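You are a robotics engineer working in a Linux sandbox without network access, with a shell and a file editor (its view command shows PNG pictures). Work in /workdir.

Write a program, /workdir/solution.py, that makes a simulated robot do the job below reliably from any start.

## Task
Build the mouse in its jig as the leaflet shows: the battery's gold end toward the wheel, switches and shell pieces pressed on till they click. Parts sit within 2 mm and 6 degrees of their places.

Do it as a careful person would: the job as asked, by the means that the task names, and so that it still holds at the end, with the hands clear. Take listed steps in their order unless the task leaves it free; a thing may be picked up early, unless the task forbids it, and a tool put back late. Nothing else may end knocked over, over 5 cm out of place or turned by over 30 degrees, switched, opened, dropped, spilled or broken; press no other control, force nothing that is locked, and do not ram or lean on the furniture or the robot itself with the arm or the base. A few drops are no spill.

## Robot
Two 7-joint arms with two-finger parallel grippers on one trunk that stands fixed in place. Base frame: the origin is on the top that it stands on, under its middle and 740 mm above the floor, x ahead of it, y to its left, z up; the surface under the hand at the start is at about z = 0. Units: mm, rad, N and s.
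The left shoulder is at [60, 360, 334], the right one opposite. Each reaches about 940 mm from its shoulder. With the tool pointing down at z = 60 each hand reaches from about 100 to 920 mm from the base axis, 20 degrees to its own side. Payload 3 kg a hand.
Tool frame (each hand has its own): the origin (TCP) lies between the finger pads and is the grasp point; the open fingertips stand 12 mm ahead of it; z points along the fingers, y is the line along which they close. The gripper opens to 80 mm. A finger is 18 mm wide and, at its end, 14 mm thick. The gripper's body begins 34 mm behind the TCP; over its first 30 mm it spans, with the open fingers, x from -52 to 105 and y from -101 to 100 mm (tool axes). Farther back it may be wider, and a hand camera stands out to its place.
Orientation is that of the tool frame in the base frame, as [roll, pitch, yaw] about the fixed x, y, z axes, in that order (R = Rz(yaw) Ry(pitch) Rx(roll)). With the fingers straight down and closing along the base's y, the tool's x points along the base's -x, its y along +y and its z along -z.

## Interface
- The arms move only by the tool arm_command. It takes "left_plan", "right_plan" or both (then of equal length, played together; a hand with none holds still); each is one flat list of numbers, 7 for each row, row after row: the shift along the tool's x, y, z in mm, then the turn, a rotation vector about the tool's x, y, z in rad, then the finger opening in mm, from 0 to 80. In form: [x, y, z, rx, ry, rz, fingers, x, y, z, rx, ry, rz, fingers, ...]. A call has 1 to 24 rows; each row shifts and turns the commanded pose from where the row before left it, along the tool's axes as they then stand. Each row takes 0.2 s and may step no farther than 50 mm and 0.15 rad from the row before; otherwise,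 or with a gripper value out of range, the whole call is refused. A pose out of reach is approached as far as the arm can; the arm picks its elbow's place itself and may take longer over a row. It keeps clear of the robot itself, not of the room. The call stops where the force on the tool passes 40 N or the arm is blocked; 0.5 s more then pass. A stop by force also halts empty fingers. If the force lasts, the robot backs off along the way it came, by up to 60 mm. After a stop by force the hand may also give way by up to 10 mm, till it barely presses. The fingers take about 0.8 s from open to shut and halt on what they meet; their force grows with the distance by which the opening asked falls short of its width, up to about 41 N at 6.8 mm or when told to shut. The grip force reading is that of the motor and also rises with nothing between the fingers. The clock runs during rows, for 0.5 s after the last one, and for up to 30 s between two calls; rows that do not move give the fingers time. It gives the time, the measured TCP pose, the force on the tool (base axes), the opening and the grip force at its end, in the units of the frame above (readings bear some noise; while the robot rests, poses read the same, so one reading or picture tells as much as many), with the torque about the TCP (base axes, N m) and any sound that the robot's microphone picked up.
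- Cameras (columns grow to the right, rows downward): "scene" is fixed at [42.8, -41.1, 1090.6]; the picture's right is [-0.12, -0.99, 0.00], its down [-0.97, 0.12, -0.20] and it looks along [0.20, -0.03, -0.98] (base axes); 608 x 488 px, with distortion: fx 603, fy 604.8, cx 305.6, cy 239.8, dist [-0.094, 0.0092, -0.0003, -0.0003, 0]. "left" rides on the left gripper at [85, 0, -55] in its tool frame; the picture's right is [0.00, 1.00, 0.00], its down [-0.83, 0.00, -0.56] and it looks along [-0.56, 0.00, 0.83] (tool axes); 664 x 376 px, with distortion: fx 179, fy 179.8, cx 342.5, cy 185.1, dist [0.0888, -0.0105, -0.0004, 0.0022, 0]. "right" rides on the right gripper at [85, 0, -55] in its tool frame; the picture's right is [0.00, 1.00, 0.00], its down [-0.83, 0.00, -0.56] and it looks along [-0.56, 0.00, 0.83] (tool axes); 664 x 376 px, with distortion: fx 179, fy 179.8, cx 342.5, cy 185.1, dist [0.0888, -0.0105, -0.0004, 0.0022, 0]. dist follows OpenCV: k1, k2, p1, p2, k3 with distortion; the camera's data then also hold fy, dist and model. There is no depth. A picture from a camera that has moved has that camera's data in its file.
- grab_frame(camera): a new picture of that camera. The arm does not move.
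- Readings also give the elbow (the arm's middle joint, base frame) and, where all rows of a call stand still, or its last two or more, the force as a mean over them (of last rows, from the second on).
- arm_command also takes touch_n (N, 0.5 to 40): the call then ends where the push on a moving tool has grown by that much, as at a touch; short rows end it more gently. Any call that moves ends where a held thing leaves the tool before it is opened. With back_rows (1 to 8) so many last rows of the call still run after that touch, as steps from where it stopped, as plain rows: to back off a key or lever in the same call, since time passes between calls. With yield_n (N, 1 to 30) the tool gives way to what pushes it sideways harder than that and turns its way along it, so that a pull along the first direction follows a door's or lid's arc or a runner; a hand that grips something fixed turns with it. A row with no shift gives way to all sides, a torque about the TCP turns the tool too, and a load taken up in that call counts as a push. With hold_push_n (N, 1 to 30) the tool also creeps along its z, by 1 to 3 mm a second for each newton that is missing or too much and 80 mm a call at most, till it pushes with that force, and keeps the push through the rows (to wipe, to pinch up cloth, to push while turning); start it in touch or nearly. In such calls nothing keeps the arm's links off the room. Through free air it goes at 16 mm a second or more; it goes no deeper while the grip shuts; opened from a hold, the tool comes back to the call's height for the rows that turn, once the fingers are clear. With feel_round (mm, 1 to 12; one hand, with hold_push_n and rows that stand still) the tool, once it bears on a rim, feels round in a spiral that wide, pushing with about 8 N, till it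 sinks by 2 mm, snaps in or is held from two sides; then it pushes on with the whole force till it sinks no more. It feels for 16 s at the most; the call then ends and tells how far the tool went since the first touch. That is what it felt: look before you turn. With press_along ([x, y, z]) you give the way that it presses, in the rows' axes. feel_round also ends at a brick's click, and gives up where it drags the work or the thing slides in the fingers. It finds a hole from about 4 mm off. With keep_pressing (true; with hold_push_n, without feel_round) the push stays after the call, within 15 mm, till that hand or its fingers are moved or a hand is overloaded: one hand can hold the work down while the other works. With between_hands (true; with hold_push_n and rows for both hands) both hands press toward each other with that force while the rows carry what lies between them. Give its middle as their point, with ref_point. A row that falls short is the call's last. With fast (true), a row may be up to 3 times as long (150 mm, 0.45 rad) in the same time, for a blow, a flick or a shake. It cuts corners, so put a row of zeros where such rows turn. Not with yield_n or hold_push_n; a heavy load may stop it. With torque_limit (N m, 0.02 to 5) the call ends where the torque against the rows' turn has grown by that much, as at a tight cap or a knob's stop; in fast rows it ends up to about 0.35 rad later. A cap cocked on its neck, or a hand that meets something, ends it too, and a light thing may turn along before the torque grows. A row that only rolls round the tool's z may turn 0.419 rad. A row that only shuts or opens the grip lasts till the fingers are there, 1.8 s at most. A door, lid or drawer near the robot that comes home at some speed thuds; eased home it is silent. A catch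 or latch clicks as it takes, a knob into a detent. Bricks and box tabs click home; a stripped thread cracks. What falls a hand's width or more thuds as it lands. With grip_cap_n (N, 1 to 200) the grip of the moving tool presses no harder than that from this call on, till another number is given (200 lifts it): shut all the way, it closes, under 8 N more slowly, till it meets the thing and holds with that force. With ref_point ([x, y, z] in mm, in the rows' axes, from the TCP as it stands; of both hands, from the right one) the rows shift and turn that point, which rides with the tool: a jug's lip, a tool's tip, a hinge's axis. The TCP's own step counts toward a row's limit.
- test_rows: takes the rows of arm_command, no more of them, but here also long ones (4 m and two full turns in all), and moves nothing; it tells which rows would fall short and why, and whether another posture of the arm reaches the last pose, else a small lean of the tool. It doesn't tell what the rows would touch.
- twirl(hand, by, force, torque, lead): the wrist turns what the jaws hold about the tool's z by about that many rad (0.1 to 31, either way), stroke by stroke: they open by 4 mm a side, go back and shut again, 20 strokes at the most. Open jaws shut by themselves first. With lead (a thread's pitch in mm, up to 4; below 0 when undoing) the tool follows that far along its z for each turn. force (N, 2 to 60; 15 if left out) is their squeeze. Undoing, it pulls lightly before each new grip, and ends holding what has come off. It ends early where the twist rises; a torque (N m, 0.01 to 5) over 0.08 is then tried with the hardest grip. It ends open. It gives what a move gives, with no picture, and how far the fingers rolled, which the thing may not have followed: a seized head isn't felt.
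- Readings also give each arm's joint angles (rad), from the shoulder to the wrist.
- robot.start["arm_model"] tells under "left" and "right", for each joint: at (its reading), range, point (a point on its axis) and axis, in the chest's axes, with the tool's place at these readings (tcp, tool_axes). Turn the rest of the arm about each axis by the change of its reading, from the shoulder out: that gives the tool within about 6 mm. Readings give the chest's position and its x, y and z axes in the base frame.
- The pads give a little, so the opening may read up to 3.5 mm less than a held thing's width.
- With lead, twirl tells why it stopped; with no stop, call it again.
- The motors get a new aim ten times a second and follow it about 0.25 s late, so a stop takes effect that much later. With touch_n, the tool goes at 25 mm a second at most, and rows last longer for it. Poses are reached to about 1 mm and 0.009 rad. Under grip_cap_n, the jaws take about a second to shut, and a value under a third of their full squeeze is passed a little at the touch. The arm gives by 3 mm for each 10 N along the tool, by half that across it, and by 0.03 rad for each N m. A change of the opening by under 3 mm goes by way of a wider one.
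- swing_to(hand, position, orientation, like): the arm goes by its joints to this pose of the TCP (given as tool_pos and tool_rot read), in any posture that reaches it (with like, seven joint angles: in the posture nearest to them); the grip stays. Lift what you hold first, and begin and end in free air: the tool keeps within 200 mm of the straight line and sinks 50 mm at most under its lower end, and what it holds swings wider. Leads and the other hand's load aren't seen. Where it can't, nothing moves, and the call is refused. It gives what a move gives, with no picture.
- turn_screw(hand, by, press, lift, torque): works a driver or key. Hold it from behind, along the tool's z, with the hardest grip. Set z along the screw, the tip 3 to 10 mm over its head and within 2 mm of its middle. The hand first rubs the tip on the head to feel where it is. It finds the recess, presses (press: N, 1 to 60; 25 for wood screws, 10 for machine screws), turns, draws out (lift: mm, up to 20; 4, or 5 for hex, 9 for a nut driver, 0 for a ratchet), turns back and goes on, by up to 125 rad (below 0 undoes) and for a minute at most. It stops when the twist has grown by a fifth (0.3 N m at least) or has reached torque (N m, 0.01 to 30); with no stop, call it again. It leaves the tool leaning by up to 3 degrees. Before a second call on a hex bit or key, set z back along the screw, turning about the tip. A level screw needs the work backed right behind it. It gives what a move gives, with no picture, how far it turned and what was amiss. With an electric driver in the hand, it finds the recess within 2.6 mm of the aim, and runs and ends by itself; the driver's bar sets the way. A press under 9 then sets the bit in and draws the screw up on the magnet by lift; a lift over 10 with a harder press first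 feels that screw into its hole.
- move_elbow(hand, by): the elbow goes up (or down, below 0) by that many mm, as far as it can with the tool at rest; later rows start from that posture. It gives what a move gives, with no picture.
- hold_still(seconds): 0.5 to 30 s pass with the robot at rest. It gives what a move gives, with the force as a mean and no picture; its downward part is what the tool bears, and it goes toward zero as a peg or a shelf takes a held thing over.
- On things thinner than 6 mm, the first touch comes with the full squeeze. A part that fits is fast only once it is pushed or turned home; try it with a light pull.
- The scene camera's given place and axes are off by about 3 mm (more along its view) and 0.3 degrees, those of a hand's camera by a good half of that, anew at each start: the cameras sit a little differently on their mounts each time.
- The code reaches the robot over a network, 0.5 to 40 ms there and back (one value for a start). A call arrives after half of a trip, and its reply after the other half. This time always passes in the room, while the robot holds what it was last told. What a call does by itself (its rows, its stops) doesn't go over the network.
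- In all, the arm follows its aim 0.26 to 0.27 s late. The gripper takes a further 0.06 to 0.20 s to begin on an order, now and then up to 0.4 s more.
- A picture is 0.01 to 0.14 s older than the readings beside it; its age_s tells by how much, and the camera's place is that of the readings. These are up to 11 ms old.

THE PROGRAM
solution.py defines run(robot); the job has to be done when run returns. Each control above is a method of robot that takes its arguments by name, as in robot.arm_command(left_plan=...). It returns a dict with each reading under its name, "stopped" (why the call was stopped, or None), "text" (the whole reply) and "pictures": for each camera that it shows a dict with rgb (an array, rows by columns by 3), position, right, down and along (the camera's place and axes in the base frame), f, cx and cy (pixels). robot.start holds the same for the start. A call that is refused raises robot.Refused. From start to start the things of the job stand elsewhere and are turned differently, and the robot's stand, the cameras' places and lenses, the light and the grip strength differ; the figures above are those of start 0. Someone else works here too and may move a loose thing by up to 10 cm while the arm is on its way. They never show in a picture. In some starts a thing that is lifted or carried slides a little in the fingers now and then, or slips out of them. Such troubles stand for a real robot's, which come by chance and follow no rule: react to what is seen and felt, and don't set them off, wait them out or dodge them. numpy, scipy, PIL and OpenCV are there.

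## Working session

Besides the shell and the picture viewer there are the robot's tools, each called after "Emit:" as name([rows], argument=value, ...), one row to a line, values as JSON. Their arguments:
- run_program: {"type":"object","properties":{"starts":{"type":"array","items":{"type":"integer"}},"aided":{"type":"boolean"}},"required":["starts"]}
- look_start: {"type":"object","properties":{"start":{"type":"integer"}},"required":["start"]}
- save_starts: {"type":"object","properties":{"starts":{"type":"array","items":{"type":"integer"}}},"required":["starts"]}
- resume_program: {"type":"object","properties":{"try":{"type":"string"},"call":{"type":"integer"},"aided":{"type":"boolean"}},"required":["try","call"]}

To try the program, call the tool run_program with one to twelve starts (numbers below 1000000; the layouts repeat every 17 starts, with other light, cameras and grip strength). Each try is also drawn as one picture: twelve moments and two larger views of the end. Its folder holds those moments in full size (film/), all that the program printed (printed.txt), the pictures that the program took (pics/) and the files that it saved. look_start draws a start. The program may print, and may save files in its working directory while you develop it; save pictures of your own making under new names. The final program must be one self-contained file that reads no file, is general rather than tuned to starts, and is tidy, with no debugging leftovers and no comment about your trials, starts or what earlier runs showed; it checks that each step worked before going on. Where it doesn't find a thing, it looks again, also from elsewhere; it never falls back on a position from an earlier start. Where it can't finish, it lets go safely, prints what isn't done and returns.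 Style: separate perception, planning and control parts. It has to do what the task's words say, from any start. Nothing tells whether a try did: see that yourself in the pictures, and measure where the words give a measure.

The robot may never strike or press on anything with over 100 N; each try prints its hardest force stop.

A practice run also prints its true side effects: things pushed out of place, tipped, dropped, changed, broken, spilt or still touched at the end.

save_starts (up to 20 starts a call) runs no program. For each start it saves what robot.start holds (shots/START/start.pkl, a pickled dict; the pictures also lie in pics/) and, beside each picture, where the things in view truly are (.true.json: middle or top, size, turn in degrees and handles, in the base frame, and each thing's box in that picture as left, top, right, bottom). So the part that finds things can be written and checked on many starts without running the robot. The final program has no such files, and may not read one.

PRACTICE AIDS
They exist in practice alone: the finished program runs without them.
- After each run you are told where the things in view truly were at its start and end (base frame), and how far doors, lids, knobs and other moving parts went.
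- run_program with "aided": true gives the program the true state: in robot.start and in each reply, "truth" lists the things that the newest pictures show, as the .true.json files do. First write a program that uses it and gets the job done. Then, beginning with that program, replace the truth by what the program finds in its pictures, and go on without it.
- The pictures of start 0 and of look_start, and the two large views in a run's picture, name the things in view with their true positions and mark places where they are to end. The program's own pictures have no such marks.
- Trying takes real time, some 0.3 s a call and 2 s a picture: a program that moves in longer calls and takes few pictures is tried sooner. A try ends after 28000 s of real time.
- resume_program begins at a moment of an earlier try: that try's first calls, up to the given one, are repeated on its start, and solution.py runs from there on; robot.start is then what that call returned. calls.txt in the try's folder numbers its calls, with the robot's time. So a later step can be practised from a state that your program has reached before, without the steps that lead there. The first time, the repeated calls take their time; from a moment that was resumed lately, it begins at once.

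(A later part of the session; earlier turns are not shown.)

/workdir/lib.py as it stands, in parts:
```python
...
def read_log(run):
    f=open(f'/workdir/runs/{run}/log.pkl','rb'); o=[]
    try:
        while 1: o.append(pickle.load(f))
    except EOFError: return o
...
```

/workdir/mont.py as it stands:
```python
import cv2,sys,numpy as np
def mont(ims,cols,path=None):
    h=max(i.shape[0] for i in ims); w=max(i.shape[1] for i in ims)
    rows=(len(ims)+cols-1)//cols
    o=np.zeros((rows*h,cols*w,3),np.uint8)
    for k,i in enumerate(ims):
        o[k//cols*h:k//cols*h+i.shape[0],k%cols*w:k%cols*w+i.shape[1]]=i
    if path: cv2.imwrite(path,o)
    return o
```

```bash
cd /workdir && for r in runs/04[0-4]* runs/03[7-9]*; do grep -A2 -E "grasp .* of 5[0-9]\." $r/out.txt | grep -v "^--" | awk -v r=$(basename $r) '/grasp/{printf "\n%s %s |", r, $0; next} {printf " %s |", substr($0,1,50)}' ; done | sed -E 's/ +/ /g; s/\[ /[/g; s/ \]/]/g' | cut -c1-230; grep -n "BUTTON\|def button" -A6 src/15_parts.py | head -80
```

```text
041_start109 grasp right [-0.11 -0.22 -0.05] [-0. -0.1 -0.3] width 54.2 of 56.0 [0.4 0.7 -0.4] 0 | held 3 [-0.3 -0.08 0.12] [-0.6 -0.8 -0.5] 122 | hover 804 right [-23.7 33.73 21.07] [33. 16 |
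041_start109 grasp left [-0.03 0.46 0.08] [0.1 -0.2 -0.] width 54.3 of 56.0 [0.7 0.3 0.1] 0 | REFUSED 875 swing_to left [436.67 90.67 162.86] | !! 877 it slipped out of the fingers |
041_start109 grasp right [0.01 0.09 0.37] [0.2 -0. 0.1] width 52.9 of 56.0 [-0.5 0. 2.6] 0.9 | !! 902 it slipped out of the fingers | 903 right button [1486s cpu 216s 573M] |
041_start109 grasp right [-0. 0.3 0.72] [-0. 0.1 -0.2] width 52.6 of 56.0 [-0.7 -0.3 3.4] 0 | !! 921 it slipped out of the fingers | 922 right button [1504s cpu 220s 573M] |
041_start109 grasp right [0.18 -0.29 0.44] [-0.2 -0.1 0.] width 53.0 of 56.0 [-0.7 0.4 2.3] 0.7 | !! 941 it slipped out of the fingers | 942 right button [1527s cpu 225s 573M] |
041_start109 grasp right [0.37 -0.4 0.53] [0.1 0. 0.2] width 52.4 of 56.0 [-0.5 0.1 3.5] 0 | !! 960 the fingers missed it | 960 right button [1549s cpu 229s 573M] |
041_start109 grasp right [0.35 -0.35 1.12] [-0.2 0.1 -0.1] width 52.5 of 56.0 [-0.9 0.6 2.9] 0.6 | !! 979 the fingers missed it | 979 right button [1570s cpu 233s 573M] |
041_start109 grasp right [-0.29 -0.02 -0.46] [-0.1 0.2 0.2] width 53.6 of 56.0 [-0.5 0.3 -1.1] 0 | held 3 [-0.13 -1.21 0.49] [-7.1 0.7 -0.1] 105 | hover 1013 right [25.37 32.67 18.27] [-169.8 -3 |
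041_start109 grasp right [0.01 -0.2 -0.02] [-0.2 -0.1 0.1] width 55.0 of 55.5 [0.1 0.2 0.3] 0 | held 3 [0.13 0.48 -1.54] [0.6 0.2 0.4] 168 0.9 | hover 1060 right [0.37 -9.04 21.07] [125.6 -12 |
041_start111 grasp right [0.08 -0.45 0.2] [0. -0.2 -0.2] width 54.1 of 56.0 [1.3 1.3 -0.5] 0 | !! 653 it slipped out of the fingers | 653 left button [1161s cpu 184s 475M] |
041_start111 grasp right [-0.31 0.09 0.56] [-0.1 0.1 0.1] width 53.6 of 56.0 [-0.7 0.8 0.1] 0.5 | held 3 [0.34 1.52 -0.57] [9. -1.6 1.2] 134 | held 2 [-0.23 0.38 0.33] [0.5 0.9 0.] 115 0.8 |
041_start111 grasp right [0.12 -0.32 -0.12] [-0. 0.1 -0.1] width 53.2 of 55.1 [0.2 -0.1 0.1] 0 | !! 741 it slipped out of the fingers | 741 left button [1314s cpu 194s 475M] |
041_start111 grasp left [-0.28 0.37 0.05] [0.1 -0.1 -0.2] width 54.2 of 56.0 [-0.6 0.5 0.3] 0 | held 3 [0.08 0.28 0.12] [0.2 0. -0.3] 100 0.8 | hover 809 left [-21.35 32.3 22.82] [35.5 176 |
041_start111 grasp right [-0.04 -0.28 0.03] [-0.2 -0.1 0.2] width 54.1 of 56.0 [-0.7 0.3 0.6] 0 | REFUSED 880 swing_to right [353.23 93.54 150.35 | held 3 [-0.02 -0.17 0.31] [-0.5 -0.1 0.4] 93 0 |
041_start111 grasp right [0.06 0.36 0.1] [-0. 0.1 0.1] width 55.1 of 55.5 [-0.2 0.5 0.3] 0 | REFUSED 933 swing_to right [332.58 83.64 138.82 | REFUSED 935 swing_to right [363.9 79.67 144.57 |
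041_start119 grasp left [-0.03 -0.17 -0.06] [0.2 0.2 0.] width 53.9 of 56.0 [-0.3 0.1 0.1] 0 | held 3 [-1.27 0.43 0.92] [2. 3.2 0.8] 119 0.8 | hover 595 left [-24.72 33.29 20.78] [29.9 158 |
041_start119 grasp left [0.35 0.35 -0.76] [0. -0. -0.1] width 58.7 of 59.2 [0.5 -0.6 -0.3] 0.4 | !! 626 the left arm stopped on its way: out of rea | 627 right button [1165s cpu 200s 506M] |
041_start119 grasp left [0.07 -0.16 -0.24] [0.2 0.1 0.1] width 53.3 of 55.1 [-1. 0.2 0.5] 0 | held 3 [-0.06 -0.31 0.24] [0.6 -4.2 -0.3] 108 | REFUSED 696 swing_to left [278.67 -102.9 110. |
041_start119 grasp right [0.3 0.59 0.28] [-0. -0.1 -0.2] width 55.0 of 55.5 [0. -0.5 -0.6] 0 | held 3 [1.48 -0.53 -3.94] [-1.9 -8.5 0.9] 181 | held 2 [-0.14 -0.24 0.18] [0.1 0.2 0.6] 212 0.8 |
041_start119 grasp right [0.14 0.43 -0.49] [-0.1 0.3 -0.2] width 55.2 of 55.5 [-1.1 -0.1 -0.3] 0 | held 3 [-0.13 0.29 0.4] [0.6 1.5 0.1] 111 0.9 | hover 813 right [0.34 -6.63 24.13] [119.9 -119 |
041_start125 grasp left [0.24 0.32 -0.52] [-0.2 0.2 0.1] width 58.4 of 59.5 [-0.7 1.3 -0.3] 0 | laid 364 [440. 26. 20.] [0.05 0.81 -1.42] [0 | examined 371 [440. 26. 20.] 1028 2 False ('rig |
041_start125 grasp right [-0.01 0.12 -0.14] [-0.1 -0.1 -0.1] width 54.6 of 56.0 [-0.2 0. -1.3] 0 | held 3 [0.51 -0.16 2.01] [2. 7. -0.9] 157 | hover 519 right [-23.87 33.74 23.52] [172.6 -3 |
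041_start125 grasp left [0.88 -0.32 -0.09] [-0.2 -0.2 -0.] width 53.8 of 56.0 [0.5 0.3 0.1] 0 | held 3 [0.18 0.4 1.39] [-0.6 2.2 -0.2] 153 1.0 | hover 591 left [23.16 32.9 22.64] [32.3 -164. |
041_start125 grasp right [-0.13 0.26 -0.26] [-0.1 0.2 -0.] width 54.9 of 55.5 [-0.5 -0.1 1.2] 0 | held 3 [-0.12 0.01 -0.57] [-0. -1.3 0.4] 213 | hover 640 right [-0.14 -7.21 23.3] [119.6 120.5 |
042_start134 grasp right [0.29 -0.43 0.08] [-0. -0.2 -0.3] width 54.0 of 56.0 [-0.3 -0.2 -0.4] 0 | held 3 [-0.17 0.24 0.7] [0.6 1.5 0.6] 123 0.8 | hover 665 right [-20.64 32.56 22.62] [165.6 -3 |
042_start134 grasp right [-0.06 -0.64 0.62] [0.3 0. 0.2] width 54.3 of 56.0 [-0.4 -0.1 0.2] 0 | held 3 [-0.63 0.43 0.74] [-1.2 1.7 -0.3] 128 | hover 748 right [23.04 32.85 22.72] [32.2 -164 |
042_start134 grasp right [0.44 0.27 0.24] [-0.1 0.1 -0.1] width 54.7 of 55.5 [-0.4 0.4 0.5] 0 | held 3 [-0.33 0.19 -2.07] [0.3 0.5 -0.6] 137 | hover 806 right [0.37 -9.04 20.91] [123.4 -124 |
042_start135 grasp left [-0.42 -0.65 0.66] [0.2 -0. 0.1] width 54.0 of 56.0 [0.7 0.2 -0.1] 0 | held 3 [-1.3 0.43 1.12] [2.2 3.8 0.6] 121 0.8 | hover 558 left [-24.05 33.03 21.31] [30.1 158 |
042_start135 grasp left [0.1 -0.19 0.03] [0.1 -0.1 -0.1] width 54.2 of 56.0 [0.7 -0.2 0.1] 0 | held 3 [-1.05 -0.14 1.07] [-2.6 3. -0.8] 123 | hover 631 left [19.77 32.21 22.84] [29.6 -150. |
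042_start135 grasp right [0.24 -0.17 -0.36] [0.2 -0.1 0.1] width 54.9 of 55.5 [0. -0.5 0.2] 0 | !! 670 it slipped out of the fingers | 670 palm cover [1386s cpu 212s 548M] |
042_start135 grasp right [-0.27 -0.19 -0.43] [0.2 -0.1 0.2] width 54.9 of 55.5 [0. -0.4 0.2] 0 | held 3 [-0.07 -0.04 0.03] [1.3 0.7 3.5] 87 0.48 | hover 705 right [-0.99 -8.84 22.4] [127.3 -120 |
042_start135 grasp right [-0.31 -0.02 0.36] [-0. 0.1 0.1] width 54.8 of 55.5 [-0.3 0. 1.] 0 | held 3 [-3.32 1.22 3.11] [0.5 -0.1 1.7] 108 | hover 759 right [0.87 -11.5 26.36] [125.3 - |
042_start135 grasp right [0.27 0.16 0.18] [0.1 -0.1 0.1] width 55.0 of 55.5 [-0.8 0.3 -0.9] 0 | held 3 [1.05 -0.32 -0.31] [0.8 -1.5 -1.] 170 | hover 812 right [0.03 -7.31 21.84] [122.5 -124 |
042_start136 grasp left [-0.05 0.13 -0.13] [-0.1 -0.1 -0.1] width 54.2 of 56.0 [-0.2 -0.4 0.] 0 | held 3 [-0.22 0.51 0.1] [0.1 0. -0.2] 95 0 | hover 611 left [-21.7 32.18 22.66] [35.2 176 |
042_start136 grasp left [0.26 0.31 0.3] [0. 0.2 -0.1] width 58.3 of 59.3 [0.3 0.1 0.] 0 | !! 648 the left arm stopped on its way: out of rea | 649 right button [1399s cpu 212s 530M] |
042_start136 grasp left [0.04 0.47 -0.11] [-0.1 0.1 -0.1] width 54.4 of 56.0 [0.3 -0.2 1.3] 0 | held 3 [0. -0.45 0.54] [-0.8 -0.7 -0.] 119 | hover 727 left [23.87 33.08 21.8] [173.4 34.1 |
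042_start136 grasp right [-0.12 0.16 -0.21] [0.1 0. 0.1] width 55.2 of 55.5 [0.7 1.1 0.] 0 | held 3 [-1.69 -0.5 -2.65] [-0.6 -4.4 1.1] 132 | hover 773 right [0.13 -8.03 21.2] [-121.8 -124 |
042_start137 grasp right [-0.15 -0.01 -0.14] [0. -0.3 0.1] width 54.1 of 56.0 [0.3 0.1 0.] 0 | held 3 [0.17 -0.29 1.06] [0.7 5.5 -0.8] 135 | hover 570 right [-23.74 33.4 22.42] [173.4 -3 |
042_start137 grasp left [0.43 -0.4 0.12] [-0. 0. -0.2] width 54.4 of 56.0 [1.2 0.4 -1.] 0 | held 3 [-0.86 0.05 -0.77] [-0.9 0.3 -0.1] 119 | hover 650 left [18.92 31.54 21.06] [29.4 -147. |
042_start137 grasp right [-0.24 0.01 0.25] [-0.1 -0. 0.1] width 54.5 of 55.5 [-0.7 0.2 0.3] 0 | held 3 [0.27 -0.29 -0.4] [-0.5 -1.5 0.2] 232 | hover 707 right [0.26 -9.68 22.85] [-126.1 -126 |
042_start138 grasp left [-0.11 -0.18 -0.26] [0.1 0.1 0.1] width 54.4 of 56.0 [-0.2 -1. -0.1] 0 | held 3 [-0.3 0.37 0.28] [0.9 -0.5 0.7] 111 | hover 573 left [-23.72 33.01 20.79] [30.9 162 |
042_start138 grasp left [0.5 0.13 0.45] [0.1 -0.1 0.1] width 54.1 of 56.0 [0.2 0. 0.2] 0 | held 3 [0.02 0.58 0.2] [0.3 0.1 0.3] 117 0.78 5 | hover 646 left [23.12 32.71 21.52] [32.5 -162. |
042_start138 grasp right [0.24 0.28 -0.09] [0.1 -0.1 0.1] width 55.0 of 55.5 [0.7 0.9 0.2] 0 | held 3 [-0.19 0.38 -0.48] [1. 1.1 -0.1] 112 | hover 696 right [0.46 -9.03 22.36] [124. -124 |
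042_start144 grasp right [-0.88 -0.14 -0.08] [-0.1 -0.1 -0.] width 54.0 of 56.0 [1.1 0.1 0.1] 0 | held 3 [0.17 -0.13 0.52] [0.1 -0.3 0.2] 137 | hover 607 right [-26.83 34.67 15.43] [155.6 -3 |
042_start144 grasp right [-0.3 -0.17 -0.78] [-0.2 -0. -0.2] width 54.3 of 56.0 [0.5 0.4 -0.5] 0 | held 3 [-0.2 -0.23 0.4] [-0.2 -0.3 -0.] 93 0 | hover 680 right [21.98 32.58 22.52] [-176.3 -34 |
042_start144 grasp left [-0.25 0.1 0.15] [0.1 0.1 -0.1] width 55.4 of 55.5 [-0.4 -0.1 1.4] 0 | held 3 [0.3 0.1 0.16] [-5.2 0.7 1.] 112 0.9 | hover 726 left [-0.74 -7.81 24.46] [127.1 -124. |
042_start149 grasp right [0.45 0.49 0.3] [0.1 0.1 -0.] width 54.6 of 56.0 [-0.4 -0.1 0.3] 0 | held 3 [-0.5 -0.15 0.24] [0.3 -0.2 0.2] 127 | hover 588 right [-19.67 31.74 21.59] [164.9 -3 |
042_start149 grasp left [0.09 -0.11 0.26] [-0. 0.1 -0.1] width 54.4 of 55.4 [0.2 0. -0.3] 0 | laid 669 [359. 136. 33.] [-0.59 0.65 -1.86] [| examined 677 [359. 136. 33.] 1229 2 False ('rig |
042_start149 grasp left [0.27 -0.1 0.07] [0.2 -0.1 0.1] width 54.4 of 56.0 [-0.7 1.2 0.7] 0 | held 3 [0.37 0.15 0.52] [-1.9 6.2 0.5] 146 0.9 | hover 735 left [23.38 33.42 22.19] [34.4 -168. |
042_start149 grasp left [0.11 0.11 -0.15] [0. 0.1 -0.1] width 54.9 of 55.5 [-0.3 0.5 -0.1] 0 | held 3 [-0.56 0.47 -0.96] [0.6 -1. -0.9] 192 | hover 781 left [-0.21 -8.18 21.7] [125.4 123.5 |
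043_start140 grasp left [-0.29 -0.15 -0.23] [-0. -0.2 0.1] width 54.2 of 56.0 [0. -0.2 0.2] 0 | REFUSED 941 swing_to left [339.03 16.77 165.62] | REFUSED 948 swing_to left [312.01 -7.49 159.36] |
043_start140 grasp left [-0.46 -0.19 0.33] [0. 0.2 -0.2] width 53.3 of 56.0 [-0.4 0.2 0.5] 0.2 | DROP 1023 right button [376.2 8. 149.9] | !! 1024 it slipped out of the fingers |
043_start140 grasp right [-0.27 -0.5 -0.14] [0.2 0.1 -0.1] width 54.1 of 56.0 [-0.7 -0.1 0.5] 0 | held 3 [0.02 -0.31 0.03] [-0.3 -1.2 -0.5] 123 | held 1 [-0.19 0.04 0.2] [0.4 0.7 0.1] 78 0.75 |
043_start140 grasp left [0.19 -0.05 0.29] [-0. 0.1 -0.] width 55.2 of 55.5 [0.7 -0.5 -0.1] 0 | held 3 [-0.96 -0.47 -0.31] [-1.8 -1.2 0.6] 211 | held 1 [-0.07 0.15 -0.05] [0.9 -0.1 -0.] 269 |
043_start142 grasp left [0.19 -0.26 -0.16] [0.2 0.1 -0.] width 58.4 of 59.5 [-0.6 -0.3 -0.3] 0 | DROP 837 right button [278.3 -247.1 109.5] | !! 838 it slipped out of the fingers |
043_start142 grasp right [-0.35 -0.34 -0.03] [-0. -0.2 -0.1] width 54.1 of 56.0 [0.3 0.3 -0.1] 0 | held 3 [-0.68 -0.06 0.72] [3.5 2.3 -2.4] 126 | held 1 [-0.22 0.27 -0.55] [0.1 -2.3 -0.1] 112 |
043_start142 grasp right [-0.13 0.37 0.33] [-0. -0.2 -0.1] width 54.3 of 56.0 [0.3 0.5 0.5] 0 | held 3 [-0.86 0.89 0.29] [0.1 0.3 -1.1] 107 | held 1 [0.03 -0.28 -0.14] [-0.1 -1.5 -0.6] 110 |
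043_start142 grasp right [-0.56 -0.13 0.43] [0.1 -0.1 -0.] width 55.1 of 55.5 [0.1 -0.1 0.5] 0 | !! 1200 it slipped out of the fingers | 1200 palm cover [1711s cpu 249s 559M] |
043_start142 grasp right [0.37 0.18 0.13] [0. 0.2 -0.2] width 54.6 of 55.5 [-0.1 0.7 -0.1] 0 | REFUSED 1270 swing_to right [416.75 -84.95 184.6 | !! 1271 it slipped out of the fingers |
043_start142 grasp left [-0.14 -0.38 -0.4] [-0.1 -0.1 -0.1] width 55.3 of 55.5 [-0.1 -0.7 -0.1] 0 | held 3 [0.16 0.17 0.2] [-0.2 0.7 -0.3] 101 0.8 | held 1 [0.36 0.07 0.08] [0.6 0.2 0.3] 118 1.05 5 |
043_start145 grasp right [2.2 -3.55 -4.17] [-0.8 0.3 -0.7] width 10.7 of 56.0 [9.3 -6.1 -16.6] 0 | !! 726 the other hand missed it | 726 left button [1155s cpu 198s 623M] |
043_start145 grasp right [0.18 -0.31 0.23] [-0. 0. 0.1] width 53.9 of 56.0 [-1.1 0.2 0.] 0 | held 3 [0.41 -0.3 1.54] [0.7 4.9 -1.2] 160 | held 1 [0.05 0.08 0.01] [0.1 -0.2 0.1] 133 0.8 |
043_start145 grasp right [0.37 -0.25 0.18] [-0.1 0.1 -0.2] width 54.2 of 56.0 [0.3 -0.3 0.6] 0 | held 3 [-0.11 -0.17 -0.12] [0.2 0.6 0.4] 141 0.9 | held 1 [-0.32 -0.13 -0.84] [-0. -3. 0.2] 120 |
043_start145 grasp right [-0.28 -0.41 -0.25] [0.2 0.2 0.2] width 53.9 of 56.0 [-0.2 -0.1 -0.2] 0 | held 3 [-0.39 -0.21 0.38] [0.1 0.1 -0.3] 123 | held 1 [-0.13 -0.05 0.19] [0.1 0.3 0.4] 82 0.83 |
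043_start145 grasp right [-0.17 0.04 -0.28] [-0.1 0. -0.] width 54.6 of 55.5 [-1.3 1.1 0.1] 0 | held 3 [-0.08 -0.08 -0.69] [0.5 -2.7 0.3] 222 | held 1 [-0.09 -0.01 0.13] [0.1 -0.1 0.1] 238 |
044_start147 grasp right [0.13 0.78 0.58] [-0.1 0. 0.1] width 54.3 of 56.0 [1.2 3.2 0.6] 0 | held 3 [-0.21 -0.11 0.48] [-0.4 1.6 0.9] 114 | held 1 [-0.43 0.06 -1.01] [0.7 -3.8 -0.5] 119 |
044_start147 grasp right [0.44 -0.44 -0.33] [0.2 -0. 0.1] width 54.1 of 56.0 [1.4 -0.6 0.2] 0 | held 3 [-0.05 -0.09 0.37] [-0.3 -1. 0.] 118 | held 1 [-0.47 -0.07 -1.1] [0.3 -3.6 -0.1] 107 |
044_start147 grasp left [-0.24 0.03 0.34] [0. 0. -0.] width 54.7 of 56.0 [0.2 0.5 0.8] 0 | held 3 [1.55 -0.08 -0.6] [-1.8 5.3 0.9] 114 | DROP 1017 right button [283. -60.7 109.9] |
044_start147 grasp left [0.17 -0.04 0.58] [0.1 -0. -0.] width 53.5 of 56.0 [0. 0.6 -0.1] 0 | held 3 [-0.01 0.39 0.24] [2. -2. -1.4] 114 | held 1 [-0.01 0.01 0.05] [0.9 -1.3 -0.7] 107 |
044_start147 grasp right [0.32 0.46 -0.44] [-0.1 -0.1 0.1] width 55.2 of 55.5 [-0.4 0.4 0.9] 0 | held 3 [-0.92 0.53 -0.8] [-0.5 -1.4 -1.] 202 | held 1 [-0.1 0.04 -0.08] [1.1 -0.3 0.2] 235 |
044_start148 grasp left [-0.17 -0.12 -0.09] [-0.1 0. 0.1] width 54.4 of 56.0 [0.6 -0.7 -0.1] 0 | held 3 [-0.2 -0.52 -0.07] [0.1 0.7 -0.1] 146 | DROP 750 left button [309.4 22.7 136.9] |
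044_start148 grasp left [-0.1 -0.74 0.48] [0. 0. -0.1] width 54.7 of 56.0 [0.5 -0.1 1.6] 0 | REFUSED 804 swing_to left [403.45 -153.86 147. | held 3 [-0.77 -0.3 0.3] [0.2 0.6 -0.3] 135 |
044_start148 grasp left [-0.02 0.16 -0.4] [-0. -0.1 0.1] width 54.1 of 56.0 [0.3 0.5 -0.5] 0 | held 3 [-0.78 0.4 1.51] [-0.2 -0.6 0.1] 116 | held 1 [0.08 -0.12 -0.05] [0.3 -1.6 -0.7] 104 |
044_start148 grasp right [-0.1 -0.31 -0.49] [0.1 0.1 0.] width 55.3 of 55.5 [-0.3 0. 0.3] 0 | !! 936 it slipped out of the fingers | 936 palm cover [1435s cpu 193s 361M] |
044_start148 grasp right [0.04 -0.11 0.29] [-0. 0.1 0.1] width 55.3 of 55.5 [-0.2 -0.1 0.2] 0 | REFUSED 1005 swing_to right [436.97 -142.48 15 | held 3 [2.96 -0.18 2.6] [0. -0.9 -0.3] 120 |
044_start150 grasp right [0.53 -0.86 0.08] [0.2 -0.1 -0.2] width 53.9 of 56.0 [0.2 -0.2 -0.4] 0 | !! 1153 it slipped out of the fingers | 1153 left button [1969s cpu 347s 596M] |
044_start151 grasp left [-0.2 -0.14 -0.14] [0.1 0.1 -0.2] width 58.7 of 59.5 [0.7 0.1 0.3] 0 | laid 241 [380. -45. 20.] [-0.34 -0.34 -0.77] [| plunger 3.14 |
044_start152 grasp right [0.75 0.29 -0.2] [0. -0.2 -0.1] width 49.9 of 50.4 [-0.8 0.4 -0.4] 0.0 | DROP 326 battery [419.3 -146.6 110.1] | laid 329 [421. -144. 30.] [0.32 0.64 10.44] |
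044_start152 grasp left [-0.16 0.24 -0.09] [-0.1 0. -0.2] width 54.3 of 56.0 [-1.4 0. -0.3] 0 | REFUSED 666 swing_to left [437.8 -74.88 161.25] | held 3 [-0.32 0.11 0.12] [0.2 -0.5 0.] 112 |
044_start153 grasp right [-0.07 0.01 -0.15] [0. -0. 0.1] width 0.0 of 55.1 [0.7 -0.4 0.] 0 | !! 939 the fingers missed it | 939 left button [1718s cpu 381s 580M] |
044_start153 grasp left [0.22 -0.31 -0.54] [-0.2 -0.2 0.1] width 54.2 of 56.0 [-0.1 -0.4 0.] 0 | REFUSED 996 swing_to left [296.37 36.35 181.65] | held 3 [-0.19 0.28 0.55] [0.6 -0.4 -0.1] 111 |
044_start153 grasp left [-0.4 0.36 -0.22] [0. -0.3 -0.1] width 54.3 of 56.0 [0.3 -0.2 0.6] 0 | held 3 [-0.31 -0.12 1.18] [0.9 -1.5 -0.1] 127 | held 1 [0.08 0.07 0.34] [0.1 0.5 -0.1] 72 0.7 |
044_start153 grasp right [-0. -0.07 -0.24] [0. 0.2 0.] width 55.6 of 55.5 [-0.1 -0.3 -1.1] 0 | held 3 [0.81 0.92 -3.34] [0.1 7. 1.3] 137 0.7 | held 1 [0.19 0.16 -0.11] [0.8 0.5 0.7] 74 0.68 |
044_start154 grasp right [-0.5 -0.09 -0.21] [0.1 0.1 0.1] width 54.7 of 56.0 [-0.9 -0.3 -0.1] 0 | held 3 [0.45 -0.02 1.78] [2.1 6. -0.2] 150 | !! 563 it slid in the fingers |
044_start154 grasp right [0.37 0.27 1.28] [0.2 0.1 -0.] width 52.9 of 56.0 [-0.4 -0.1 3.9] 0.8 | !! 591 it slipped out of the fingers | 592 left button [995s cpu 137s 378M] |
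044_start154 grasp right [0.24 0.08 1.11] [0.1 0. 0.1] width 52.8 of 56.0 [-0.5 -0.5 3.5] 1.1 | !! 610 it slipped out of the fingers | 611 left button [1012s cpu 141s 378M] |
044_start154 grasp right [-0.61 0.44 0.2] [0.2 -0.2 0.1] width 52.9 of 55.1 [0.6 0.4 -0.2] 1.2 | !! 639 it slipped out of the fingers | 639 left button [1042s cpu 145s 378M] |
044_start154 grasp right [0.49 -0.2 -0.28] [-0. -0. 0.2] width 54.4 of 56.0 [1.3 0.1 -0.1] 0 | held 3 [0.15 -0.25 -0.19] [0. 1.2 0.4] 148 0.9 | !! 701 it slipped out of the fingers |
044_start154 grasp right [-0.15 0.08 1.39] [-0.1 -0.1 -0.] width 52.9 of 56.0 [-1.2 1.4 3.4] 1.2 | !! 746 it slipped out of the fingers | 747 left button [1158s cpu 162s 378M] |
044_start154 grasp right [0.39 -0.45 1.21] [0.1 0.1 0.1] width 52.9 of 56.0 [-1.1 -0.2 2.2] 1.2 | !! 765 the right arm stopped on its way: stopped i | 766 left button [1182s cpu 167s 378M] |
044_start154 grasp left [0.07 0.74 -0.14] [0.2 0. 0.1] width 53.5 of 56.0 [0.1 -0.1 -0.8] 0 | Stopped at the left button: it slipped out of the | 788 [1211s cpu 172s 378M] |
037_start81 grasp left [0.05 -0.32 -0.26] [0.2 -0. 0.1] width 53.5 of 54.4 [0.1 0.1 0.5] 1.1 | laid 125 [391. 24. 22.] [0.61 -0.78 -1.19] [- | examined 132 [391. 24. 22.] 1152 2 False ('rig |
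037_start81 grasp right [0.01 -0.06 0.42] [0. 0. 0.] width 53.7 of 56.0 [0.2 -0.3 -0.8] 0.1 | REFUSED 144 swing_to right [354.6 -20.57 204.84 | held 3 [-0.14 -1.61 -0.32] [-0.4 -0.3 4.5] 142 |
037_start81 grasp left [0.02 0.45 0.45] [-0.1 -0. -0.1] width 53.8 of 56.0 [-0.1 0.6 -1.] 0 | held 3 [-0.33 0.78 -0.27] [2.9 -1. -0.6] 118 | 243 [338s cpu 83s] |
038_start108 grasp left [0.36 -0.11 -0.05] [-0.1 0.1 -0.1] width 57.8 of 59.5 [0.7 0.4 0.] 0 | laid 397 [440. 15. 19.] [-0.03 -0.07 -1.7] [| examined 404 [440. 15. 19.] 1039 2 False ('rig |
038_start108 grasp right [-0.89 -0.25 -0.95] [0.2 0.1 0.] width 54.1 of 56.0 [-0.4 0.5 0.7] 0 | held 3 [0.33 -0.21 1.89] [0.4 3.3 1.5] 162 0.9 | hover 566 right [-22.52 32.68 24.39] [-176.7 |
038_start108 grasp left [-0.03 0.6 0.44] [-0.1 -0.1 0.1] width 54.3 of 56.0 [1.7 -1.4 -0.3] 0 | !! 628 it slipped out of the fingers | 628 right button [2101s cpu 270s] |
038_start108 grasp left [0.41 0.14 0.03] [0. 0.3 -0.1] width 53.9 of 56.0 [0.5 -0.4 1.] 0 | held 3 [0.77 0.22 1.12] [0.6 -1.5 0.2] 165 0.9 | hover 712 left [21.71 32.47 23.75] [35. -175. |
038_start108 grasp right [0.16 -0.2 -0.1] [0.1 0.1 -0.2] width 55.3 of 55.5 [-0.1 -0.2 -0.5] 0 | held 3 [-0.4 -0.19 -0.57] [-0. -0.4 0.4] 217 | hover 757 right [0.06 -6.37 23.03] [119.1 119.9 |
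038_start108 grasp left [0.16 -0.18 0.] [-0. 0.1 -0.1] width 55.3 of 55.5 [-0.4 0. -0.3] 0 | held 3 [-0.52 -0.47 -0.49] [-0.7 -1.2 0.6] 195 | hover 850 left [0.33 -8.04 22.35] [124.3 125.4 |
038_start83 grasp right [-0.35 0.02 -0.34] [-0.2 0.1 0.1] width 54.2 of 56.0 [-0.3 0.5 0.] 0 | held 3 [0.27 -0.14 1.05] [0.8 2. 0.2] 141 0.9 | hover 520 right [-24.14 33.6 21.83] [172.3 -3 |
038_start83 grasp right [-0. 0.06 0.13] [-0.1 -0.3 0.1] width 54.5 of 56.0 [1.3 0.5 -0.8] 0 | REFUSED 584 swing_to right [365.33 -143.57 137 | held 3 [0.68 -0.44 -0.78] [0.2 0.2 -0.2] 104 |
038_start83 grasp right [-0.09 0.3 -0.09] [0.1 0.2 -0.] width 55.1 of 55.5 [-0.6 -0.1 -0.9] 0 | held 3 [-0.17 0.21 -0.37] [-0.4 1.4 -0.1] 97 0 | hover 661 right [0.22 -8.39 22.5] [124.8 -125 |
038_start84 grasp left [-0.31 0.26 -0.05] [-0.1 0.1 -0.1] width 54.2 of 56.0 [-0.3 -0.2 -0.8] 0 | REFUSED 579 swing_to left [409.55 -73.74 141.84] | held 3 [0.05 0.43 0.18] [-0. -0.1 -0.4] 102 0.8 |
038_start84 grasp left [0.34 -0.24 0.1] [-0. 0.1 0.2] width 54.2 of 56.0 [0.7 -1.1 0.1] 0 | held 3 [-0.16 0.51 0.81] [-0.1 1.6 0.6] 123 | hover 659 left [18.33 30.8 22.93] [33.3 -163. |
038_start84 grasp left [0.28 0.21 0.06] [-0.1 0. -0.3] width 54.1 of 56.0 [0.9 1. -0.5] 0 | held 3 [0.42 -0.13 0.23] [-0.1 1.4 -0.7] 147 | hover 725 left [21.72 32.8 23.02] [33.7 -176. |
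038_start84 grasp left [0.32 0.1 0.49] [0.1 0.1 -0.3] width 54.0 of 56.0 [0.7 -0.6 0.5] 0 | held 3 [0.06 0.66 0.05] [0.7 0.2 -0.4] 129 0.8 | hover 791 left [21.86 32. 23.14] [33.9 -174. |
038_start84 grasp left [0.13 0.47 0.01] [0. -0. 0.] width 54.1 of 56.0 [0. 0.5 -0.2] 0 | held 3 [0.66 -0.09 0.56] [-0.2 0.9 -0.4] 149 | hover 859 left [21.55 32.72 23.24] [34.2 -176. |
038_start84 grasp left [0.01 0.16 -0.3] [0. 0.1 0.] width 55.1 of 55.5 [-0.3 0.3 0.1] 0 | REFUSED 917 swing_to left [428.41 109.72 131.4] | held 3 [-0.32 0.1 -0.68] [0.3 -1.3 -0.1] 204 |
038_start99 grasp left [-0.21 -0.49 -0.3] [-0.1 0. 0.2] width 54.3 of 56.0 [0. 0.1 -0.3] 0 | REFUSED 572 swing_to left [375.67 -176.8 152. | held 3 [-0.34 0.69 0.45] [-0.1 1. 0.7] 103 |
038_start99 grasp left [-0.26 -0.34 0.01] [-0. -0.2 0.2] width 54.0 of 56.0 [-0.3 -0.1 1.2] 0 | held 3 [1.23 -0.05 1.56] [-1.3 6.4 -1.] 165 | hover 656 left [21.82 32.8 24.46] [-32.2 170.5 |
038_start99 grasp right [0.43 -0.2 0.21] [0.1 0.2 -0.2] width 55.0 of 55.5 [-0.2 -0.1 0.] 0 | held 3 [0.5 0.47 -0.41] [5.6 0. -0.6] 180 | held 2 [0.19 0.13 -0.09] [-0.1 0.1 -0.1] 152 |
038_start99 grasp right [0.28 0.26 0.15] [-0. 0.1 -0.2] width 55.3 of 55.5 [0.2 0.4 -0.2] 0 | held 3 [-0.15 0.07 -0.28] [-0.3 -0.6 0.2] 232 | hover 763 right [-0.11 -6.47 23.34] [119.6 120. |
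039_start110 grasp right [0.57 -0.93 0.58] [-0. -0.1 -0.1] width 54.1 of 56.0 [0. -0.4 0.4] 0 | held 3 [-0.04 -0.23 0.18] [0.2 0.3 0.4] 127 0.8 | hover 597 right [-26.5 34.4 17.24] [155.9 -3 |
039_start110 grasp right [0.23 0.79 1.44] [-0.1 -0.2 0.5] width 53.3 of 56.0 [-0.3 -0.5 3.4] 0 | held 3 [-1.14 -0.83 1.83] [-2. 1. -0.3] 121 | hover 662 right [-21.45 31.63 24.96] [167.6 -3 |
039_start130 grasp right [0.09 0.82 -0.27] [-0.2 0. -0.1] width 54.4 of 56.0 [0.3 0.1 0.7] 0 | held 3 [-0.03 -0.18 1.34] [0.4 2.8 0.2] 158 1.0 | hover 696 right [-23.07 33.08 21.88] [173. -3 |
039_start130 grasp left [-0.3 -0.37 -0.16] [-0.1 -0.2 -0.1] width 54.2 of 56.0 [-0.5 -0.5 -0.1] 0 | held 3 [0.32 0.02 2.04] [-2.1 5.9 0.7] 149 0.9 | hover 778 left [23.72 33.78 23.06] [34.7 -167. |
039_start130 grasp right [-0.12 -0.4 -0.11] [-0.1 0.1 0.2] width 55.2 of 55.5 [0.6 0.3 0.2] 0 | held 3 [-0.13 -0.43 -0.49] [-1.3 0.1 0.6] 175 | hover 836 right [0.3 -8.27 21.89] [124.4 125.6 |
039_start94 grasp right [0.14 -0.18 -0.17] [0.1 -0. 0.] width 54.0 of 56.0 [-0.1 -0.1 0.] 0 | held 3 [0.14 -0.26 0.59] [0.3 1.3 0.5] 126 0.8 | hover 540 right [-21.06 32.16 21.95] [165.8 -3 |
91:def button_shape(side):
92-    rings = shell(4.95, np.array([27.85, 51.4, 31.1]), (3.04, 3.11, 2.65, 2.61), -0.1, (3.0, 1.65), cut=5.2)
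93-    return Shape([loft(rings * (side, 1, 1), CREAM), shell_post(side * 19.5, 14.5, 10, 31, CREAM)])
94-
95-
96-def cover_shape():
97-    rings = shell(4.5, np.array([27.8, -60.6, 31.5]), (2.7, 2.13, 2.17, 2.6), 0.135, (3.17, 2.76))
--
141:def button_kind(name, side):
142-    holds = [Hold((side * 18.8, 14.5, 10), 10 * Y), Hold((side * 19.4, 14.5, 7.5), 10 * Y),
143-             Hold((side * 19.5, 14.5, 3.5), 10 * Y),
144-             Hold((side * 16, 22, 22.5), (side * 21.9, 0, -28.9), 2.5),
145-             Hold((side * 16, 30.5, 13), (side * -21, 51, 0), 0, 0.8),
146-             Hold((side * 17, 30.5, 13), (side * -13, 53, 0), 0.2, 0.8)]
147-    return Kind(name, 0.62, button_shape(side), holds, rests=[unit((side * -0.94, -0.14, -0.305))])
--
189:LEFT_BUTTON, RIGHT_BUTTON = button_kind("left button", -1), button_kind("right button", 1)
190-COVER = Kind(
191-    "palm cover", 0.57, cover_shape(),
192-    [Hold((0, -4, 13), 56 * X), Hold((0, -17, 13), 54 * X, 2),
193-     Hold((-19, -5, 6), 6 * Y, 0.3), Hold((19, -5, 6), 6 * Y, 0.3)])
194:SHELLS = LEFT_BUTTON, RIGHT_BUTTON, COVER
195-STEMMED = KEY, NOSE, *SHELLS
196-KINDS = LENS, CIRCUIT, SWITCH, WHEEL, BATTERY, WEIGHT, *STEMMED
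197-
198-
199-@dataclass(eq=False)
200-class Step:
--
232:         Step(LEFT_BUTTON, (0, 0, 0), (-19.5, 14.5, 2.7), 11.3, 8.6, 8, clicks=True, cant=(0.09, 0, 0.02), margin=1.6),
233:         Step(RIGHT_BUTTON, (0, 0, 0), (19.5, 14.5, 2.7), 11.3, 8.6, 8, clicks=True, cant=(0.09, 0, -0.02), margin=1.6),
234-         Step(COVER, (0, 0, 0), (0, -5, 2.7), 11.3, 9, clicks=True, berth=3)]
235-
236-BOARD_LOW, BOARD_HIGH = np.array([-400, -110, -12]), np.array([400, 210, 0])
237-BOARD_RIM = Shape([block(x, y, 20, 2, -12, -0.5, BROWN) for x in range(-390, 400, 20) for y in (-109, 209)]
238-                  + [block(x, y, 2, 20, -12, -0.5, BROWN) for x in (-399, 399) for y in range(-100, 210, 20)])
239-LEAFLET_FOOT = pose(turn(Z * np.pi / 2), (0, 226, -12))
```

```bash
cd /workdir && cat t9.py; cat fv.py; cat t31.py; python t31.py 044_start154 left 570 | cut -c1-200 | head -40
```

```text
from drv import *
import glob
run=sys.argv[1]; a,b=map(int,sys.argv[2:4])
C=sorted(int(f.split('/')[-1][:-4]) for f in glob.glob(f'runs/{run}/cam/*')); T=[]
for c in [c for c in C if a<=c<=b]:
    p=load_pic(run,c); im=np.uint8(p.rgb[:330,30:630,::-1]).copy(); cv2.putText(im,f"{c} {p.data['side']}",(3,15),0,.5,(0,0,255)); T.append(im)
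mont(T[:6],2,'v/a.jpg')
import sys,glob,cv2
from mont import mont
run=glob.glob(f'/workdir/runs/{sys.argv[1]}*')[0]; a,b=int(sys.argv[2]),int(sys.argv[3])
T=[]
for f in sorted(glob.glob(run+'/fit/*')):
    if a<=int(f.split('/')[-1][:4])<=b:
        im=cv2.imread(f); T+=[im[:,i:i+300] for i in range(0,im.shape[1],300)]
px=int(sys.argv[4]) if len(sys.argv)>4 else 300
mont([cv2.resize(t,(px,px),interpolation=cv2.INTER_AREA) for t in T],min(len(T),1200//px),'/workdir/v/a.jpg'); print(len(T))
from drv import *
L=read_log(sys.argv[1]); last=None
for i,(n,kw,r,t) in enumerate(L,1):
    for x in r.get('truth') or []:
        if sys.argv[2] in x['name']:
            c=(tuple(x['centre']),x['yaw'],x.get('tilt'))
            if c!=last and i>int(sys.argv[3]): print(i,c)
            last=c
571 ((375.0, -95.0, 141.0), 69.0, 53)
573 ((364.0, -28.0, 22.0), -15.0, 68)
590 ((365.0, -28.0, 22.0), -16.0, 70)
591 ((363.0, -25.0, 22.0), -25.0, 68)
609 ((364.0, -25.0, 22.0), -27.0, 71)
610 ((361.0, -21.0, 22.0), -39.0, 68)
629 ((361.0, -22.0, 22.0), -40.0, 69)
630 ((348.0, -42.0, 104.0), -40.0, 69)
632 ((374.0, -101.0, 134.0), 77.0, 104)
633 ((374.0, -100.0, 134.0), 77.0, 104)
634 ((374.0, -101.0, 134.0), 77.0, 104)
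636 ((374.0, -100.0, 134.0), 77.0, 104)
638 ((368.0, -119.0, 96.0), 157.0, 71)
639 ((380.0, 97.0, 20.0), 99.0, 108)
657 ((381.0, 97.0, 22.0), 121.0, 107)
658 ((364.0, 92.0, 98.0), 121.0, 107)
660 ((331.0, 130.0, 111.0), 77.0, 88)
661 ((354.0, 102.0, 147.0), 54.0, 42)
662 ((354.0, 102.0, 147.0), 53.0, 42)
669 ((389.0, 87.0, 151.0), 95.0, 52)
670 ((389.0, 87.0, 151.0), 96.0, 53)
675 ((406.0, -84.0, 176.0), 47.0, 76)
676 ((406.0, -84.0, 176.0), 47.0, 75)
677 ((406.0, -83.0, 176.0), 47.0, 75)
680 ((406.0, -84.0, 176.0), 47.0, 75)
684 ((405.0, -84.0, 176.0), 47.0, 75)
688 ((418.0, -110.0, 156.0), 87.0, 66)
689 ((417.0, -110.0, 156.0), 87.0, 66)
690 ((418.0, -110.0, 156.0), 87.0, 66)
692 ((417.0, -110.0, 156.0), 87.0, 66)
694 ((334.0, -93.0, 146.0), 165.0, 65)
700 ((281.0, -55.0, 111.0), -129.0, 20)
701 ((232.0, -25.0, 21.0), -128.0, 101)
702 ((233.0, -26.0, 20.0), -114.0, 108)
721 ((233.0, -26.0, 22.0), -91.0, 107)
722 ((284.0, -26.0, 97.0), -91.0, 107)
724 ((347.0, -96.0, 111.0), 32.0, 141)
725 ((415.0, -116.0, 119.0), 59.0, 165)
726 ((409.0, -173.0, 22.0), -62.0, 68)
745 ((410.0, -173.0, 22.0), -63.0, 70)
```

```bash
cd /workdir && python t9.py 044_start154 577 586 && cat drv.py
```

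```text
"""dev driver"""
from lib import *
import lib, traceback
def restore(b,run,call):
    s=pickle.load(open(f'/workdir/runs/{run}/state_{call}.pkl','rb')); F=lambda k:k and Find(KINDS[k[0]],*k[1:])
    b.bench.set_jig(s['jig']); b.bench.base=s.get('base',s['jig']); b.bench.loose=[F(k) for k in s['loose']]; b.bench.fitted={STEPS[i]:F(k) for i,k in s['fitted'].items()}
    for a,v in zip(b.arms,s['arms']): a.camera.error,a.camera.bias,a.aim,a.opening=v[:4]; a.held=F(v[4])
    b.scout.last_seen=b.bench.jig[:3,3]
def from_truth(b,truth):
    w=np.array([t for t in truth if 'wheel' in t['name']][0]['centre'])-(5,85,14)
    b.bench.set_jig(pose(MR,w))
    for t in truth:
        if t['name'] in TRUE:
            k=TRUE[t['name']]; c=np.array(t['centre']); up=min(k.rests+k.shape.rests,key=lambda u:abs(u[2]-np.cos(np.radians(t.get('tilt',0))))) if k is not BATTERY else Z
            b.bench.loose.append(Find(k,lying(k,up,0,np.r_[c[:2],b.bench.level(c)]) if k is not WHEEL else b.bench.jig@WHEEL_STAND))
def true_of(b,kind):
    return [(apply(inverse(b.bench.jig),t['centre']).round(1),t['yaw'],t.get('tilt')) for t in lib.LOG.last.get('truth') or [] if TRUE.get(t['name']) is kind]
class Fake:
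    Refused=RuntimeError
    def __init__(s,run,call):
        s.start=pickle.load(open(f'/workdir/runs/{run}/start.pkl','rb'))
        L=read_log(run); n0=len(open(f'/workdir/runs/{run}/calls.txt').readlines())-len(L)
        for n,kw,r,t in L[:call-n0]: s.start.update(r)
def offline(run,call,state):
    b=Builder(Fake(run,call)); restore(b,run,state); return b
```

View /workdir/v/a.jpg

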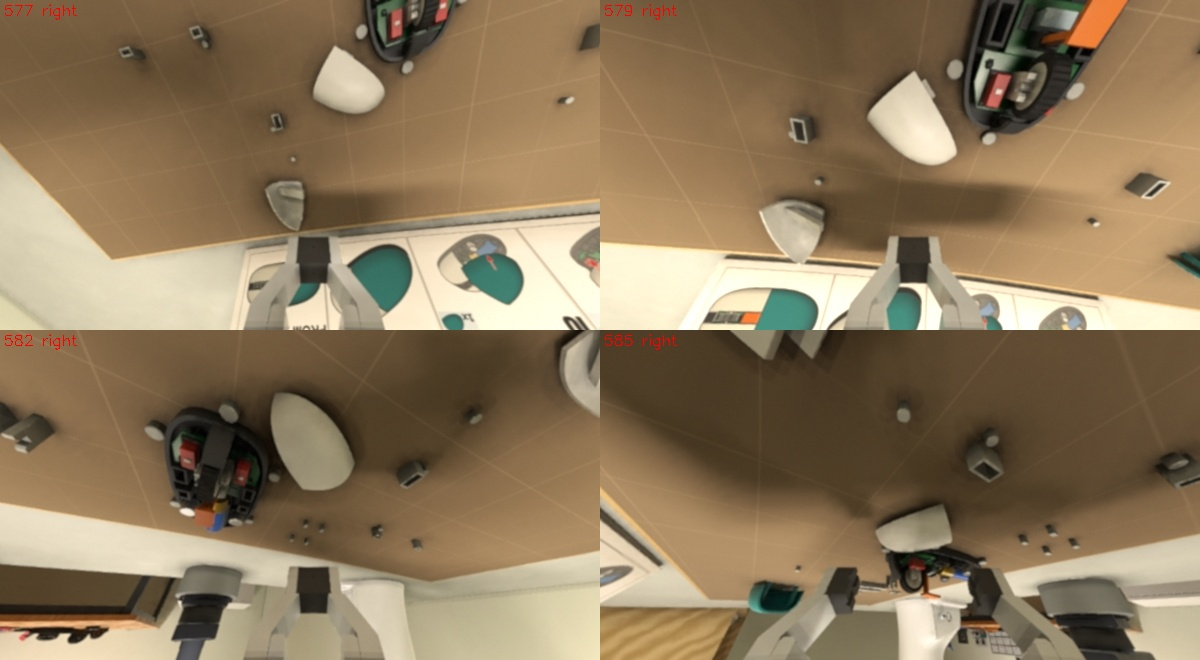

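```bash
cd /workdir && cat > t36.py <<'E'
from drv import *
import glob,collections
C=collections.Counter()
for d in sorted(glob.glob('/workdir/runs/04[1-4]*')):
    run=d.split('/')[-1]
    if not os.path.exists(d+'/log.pkl'): continue
    last={}
    for n,kw,r,t in read_log(run):
        for s in ('left','right'):
            w=r.get(s+'_grip_width')
            if w is not None and w<2.5 and abs(w-last.get(s,9))>0.05: C[w]+=1
            if w is not None: last[s]=w
print(sorted(C.items()))
E
python t36.py; cat runs/04[1-4]*/out.txt | grep -oE "width [0-2]\.[0-9] of [0-9.]+" | sort | uniq -c; sed -n 130,198p src/15_parts.py; cat t34.py
```

```text
[(0.0, 94), (0.1, 31), (0.2, 17), (0.3, 5), (0.4, 3), (0.5, 2), (0.7, 1), (0.8, 1), (0.9, 3), (1.0, 4), (1.1, 6), (1.2, 5), (1.3, 2), (1.4, 3), (1.5, 5), (1.6, 1), (1.8, 1), (2.0, 1)]
      1 width 0.0 of 24.5
      1 width 0.0 of 55.1
      1 width 0.0 of 9.4
      1 width 0.1 of 9.4
      1 width 0.8 of 2.1
      3 width 0.9 of 2.1
      4 width 1.0 of 2.1
      5 width 1.1 of 2.1
      3 width 1.2 of 2.1
      2 width 1.3 of 2.1
      3 width 1.4 of 2.1
      3 width 1.5 of 2.1
      1 width 1.6 of 2.1
      1 width 1.8 of 2.1
      1 width 2.0 of 2.3
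    round_about: np.ndarray = None
    mirrors: float = 0.1
    rests: list = field(default_factory=list)

    def colours(self):
        """The colours that make up a good share of the surface."""
        areas = np.bincount(self.shape.colours, self.shape.areas)
        return np.flatnonzero(areas > (0.35 if self.round_about is not None else 0.99) * areas.max())


def button_kind(name, side):
    holds = [Hold((side * 18.8, 14.5, 10), 10 * Y), Hold((side * 19.4, 14.5, 7.5), 10 * Y),
             Hold((side * 19.5, 14.5, 3.5), 10 * Y),
             Hold((side * 16, 22, 22.5), (side * 21.9, 0, -28.9), 2.5),
             Hold((side * 16, 30.5, 13), (side * -21, 51, 0), 0, 0.8),
             Hold((side * 17, 30.5, 13), (side * -13, 53, 0), 0.2, 0.8)]
    return Kind(name, 0.62, button_shape(side), holds, rests=[unit((side * -0.94, -0.14, -0.305))])


BASE = Kind("base", 0.3, base_shape(), [])
LENS = Kind(
    "lens", 0.45, Shape([block(0, 0, 18, 12, 0, 3.8, CLEAR), block(0, 0, 12, 4.8, 3.8, 15, CLEAR)]),
    [Hold((0, 0, 14), 5 * Y), Hold((0, 0, 14.6), 12 * X, 0.6),
     Hold((0, 0, 2), 12 * Y, 0.5), Hold((0, 0, 2), 18 * X, 0.5)],
    symmetries=spins(Z, 2))
CIRCUIT = Kind(
    "circuit board", 0.4, board_shape(),
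    [Hold((0, 34, 12), 14 * X), Hold((0, 34, 14), 10 * Y, 0.4),
     Hold((0, 29, 1), 44 * X, 0.5), Hold((0, 13, 1), 26 * X, 0.6), Hold((0, 26, 1), 40 * Y, 0.5)])
SWITCH = Kind(
    "switch", 0.55, Shape([block(0, 0, 5.9, 12.7, 0, 8.7, RED), block(0, 0, 2.7, 2, 8.7, 9.5, CREAM)]),
    [Hold((0, 0, 6.6), 13 * Y), Hold((0, 0, 6.6), 6 * X), Hold((0, 0, 2), 13 * Y, 0.2), Hold((0, 4, 4.4), 6 * X, 0.3),
     Hold((0, 0, 8.1), 13 * Y, 1.2), Hold((0, 0, 0.2), 13 * Y, 0.5), Hold((0, 4, 0.2), 6 * X, 0.5)],
    symmetries=spins(Z, 2))
UPENDED = turned_about(np.eye(4), np.pi * Y, 4.35 * Z)
WHEEL = Kind(
    "wheel", 0.4, Shape([prism(circle(0, 0, 11.6, 28), -3.5, 3.5, DARK, 0),
                         prism(circle(0, 0, 8.7), -3.6, 3.6, GREY, 0), prism(circle(0, 0, 1.4, 12), -7, 7, GREY, 0)]),
    [Hold((0, 0, 7.5), 7 * X), Hold((0, 0, 0), 23 * Y, 0.5)],
    symmetries=[a @ b for a in spins(X, 12) for b in spins(Z, 2)], round_about=X, mirrors=0.45)
BATTERY = Kind(
    "battery", 0.62, Shape([prism(circle(0, 0, 7), -24.2, 9.7, BLUE, 1), prism(circle(0, 0, 7), 9.7, 24.3, GOLD, 1),
                            prism(circle(0, 0, 2.4, 12), 24.3, 25.8, STEEL, 1)]),
    [Hold((0, 0, 0), 14 * X), Hold((0, -13, 0), 14 * X, 0.4), Hold((0, 13, 0), 14 * X, 0.4)],
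    symmetries=spins(Y, 24), round_about=Y)
WEIGHT = Kind(
    "weight", 0.4, Shape([prism(circle(0, 0, 5.45), -6.9, 6.9, STEEL)]),
    [Hold((0, 0, 5.4), 11 * X), Hold((0, 0, 0), 11 * X)],
    symmetries=[a @ b for a in spins(Z, 12) for b in spins(X, 2)], round_about=Z, mirrors=0.7)
KEY = Kind(
    "speed key", 0.62, Shape([block(0, 0, 5.8, 2.1, 0, 25, ORANGE),
                              prism([(3, 24.3), (3, 26.4), (-13, 27.9), (-13, 25.8)], -4.5, 4.5, ORANGE, 0)]),
    [Hold((0, 0, 5), 2 * Y), Hold((0, 0, 12), 2 * Y), Hold((0, 0, 5), 6 * X, 0.3),
     Hold((0, -5, 26.1), 9 * X), Hold((0, -5, 26.1), (0, 16, -1.5), 0.4)])
NOSE = Kind(
    "nose strip", 0.4, nose_shape(),
    [Hold((0, 54.1, 10), 9 * X, 0.1), Hold((0, 53, 17), 9 * X), Hold((0, 50, 23), 9 * X, 0.1),
     Hold((0, 48.3, 15), (0, -2, 24.3), 2)], mirrors=0.35)
LEFT_BUTTON, RIGHT_BUTTON = button_kind("left button", -1), button_kind("right button", 1)
COVER = Kind(
    "palm cover", 0.57, cover_shape(),
    [Hold((0, -4, 13), 56 * X), Hold((0, -17, 13), 54 * X, 2),
     Hold((-19, -5, 6), 6 * Y, 0.3), Hold((19, -5, 6), 6 * Y, 0.3)])
SHELLS = LEFT_BUTTON, RIGHT_BUTTON, COVER
STEMMED = KEY, NOSE, *SHELLS
KINDS = LENS, CIRCUIT, SWITCH, WHEEL, BATTERY, WEIGHT, *STEMMED


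from drv import *
import glob
run='042_start137'
sts=sorted(int(f.split('_')[-1][:-4]) for f in glob.glob(f'runs/{run}/state_*.pkl'))
want=[int(a) for a in sys.argv[1:]]
for i,(c,step) in enumerate(zip(sts,STEPS)):
    if want and i not in want: continue
    b=offline(run,c,c); k=step.kind
    b.bench.loose=[f for f in b.bench.loose if f.kind is not k]
    spot=b.bench.free_spot()
    for up in distinct_ups(k,k.rests+k.shape.rests)[:9]:
        r=[]
        for h in (0.3,1.9,4):
            f=Find(k,lying(k,up,h,spot)); b.bench.loose.append(f)
            a=b.planner.pick(f,step); b.bench.loose.remove(f); r.append(a and round(float(a.cost),1))
        print(i,k.name,up,'h',round(np.ptp(k.shape.vertices@up),1),r,flush=True)
```

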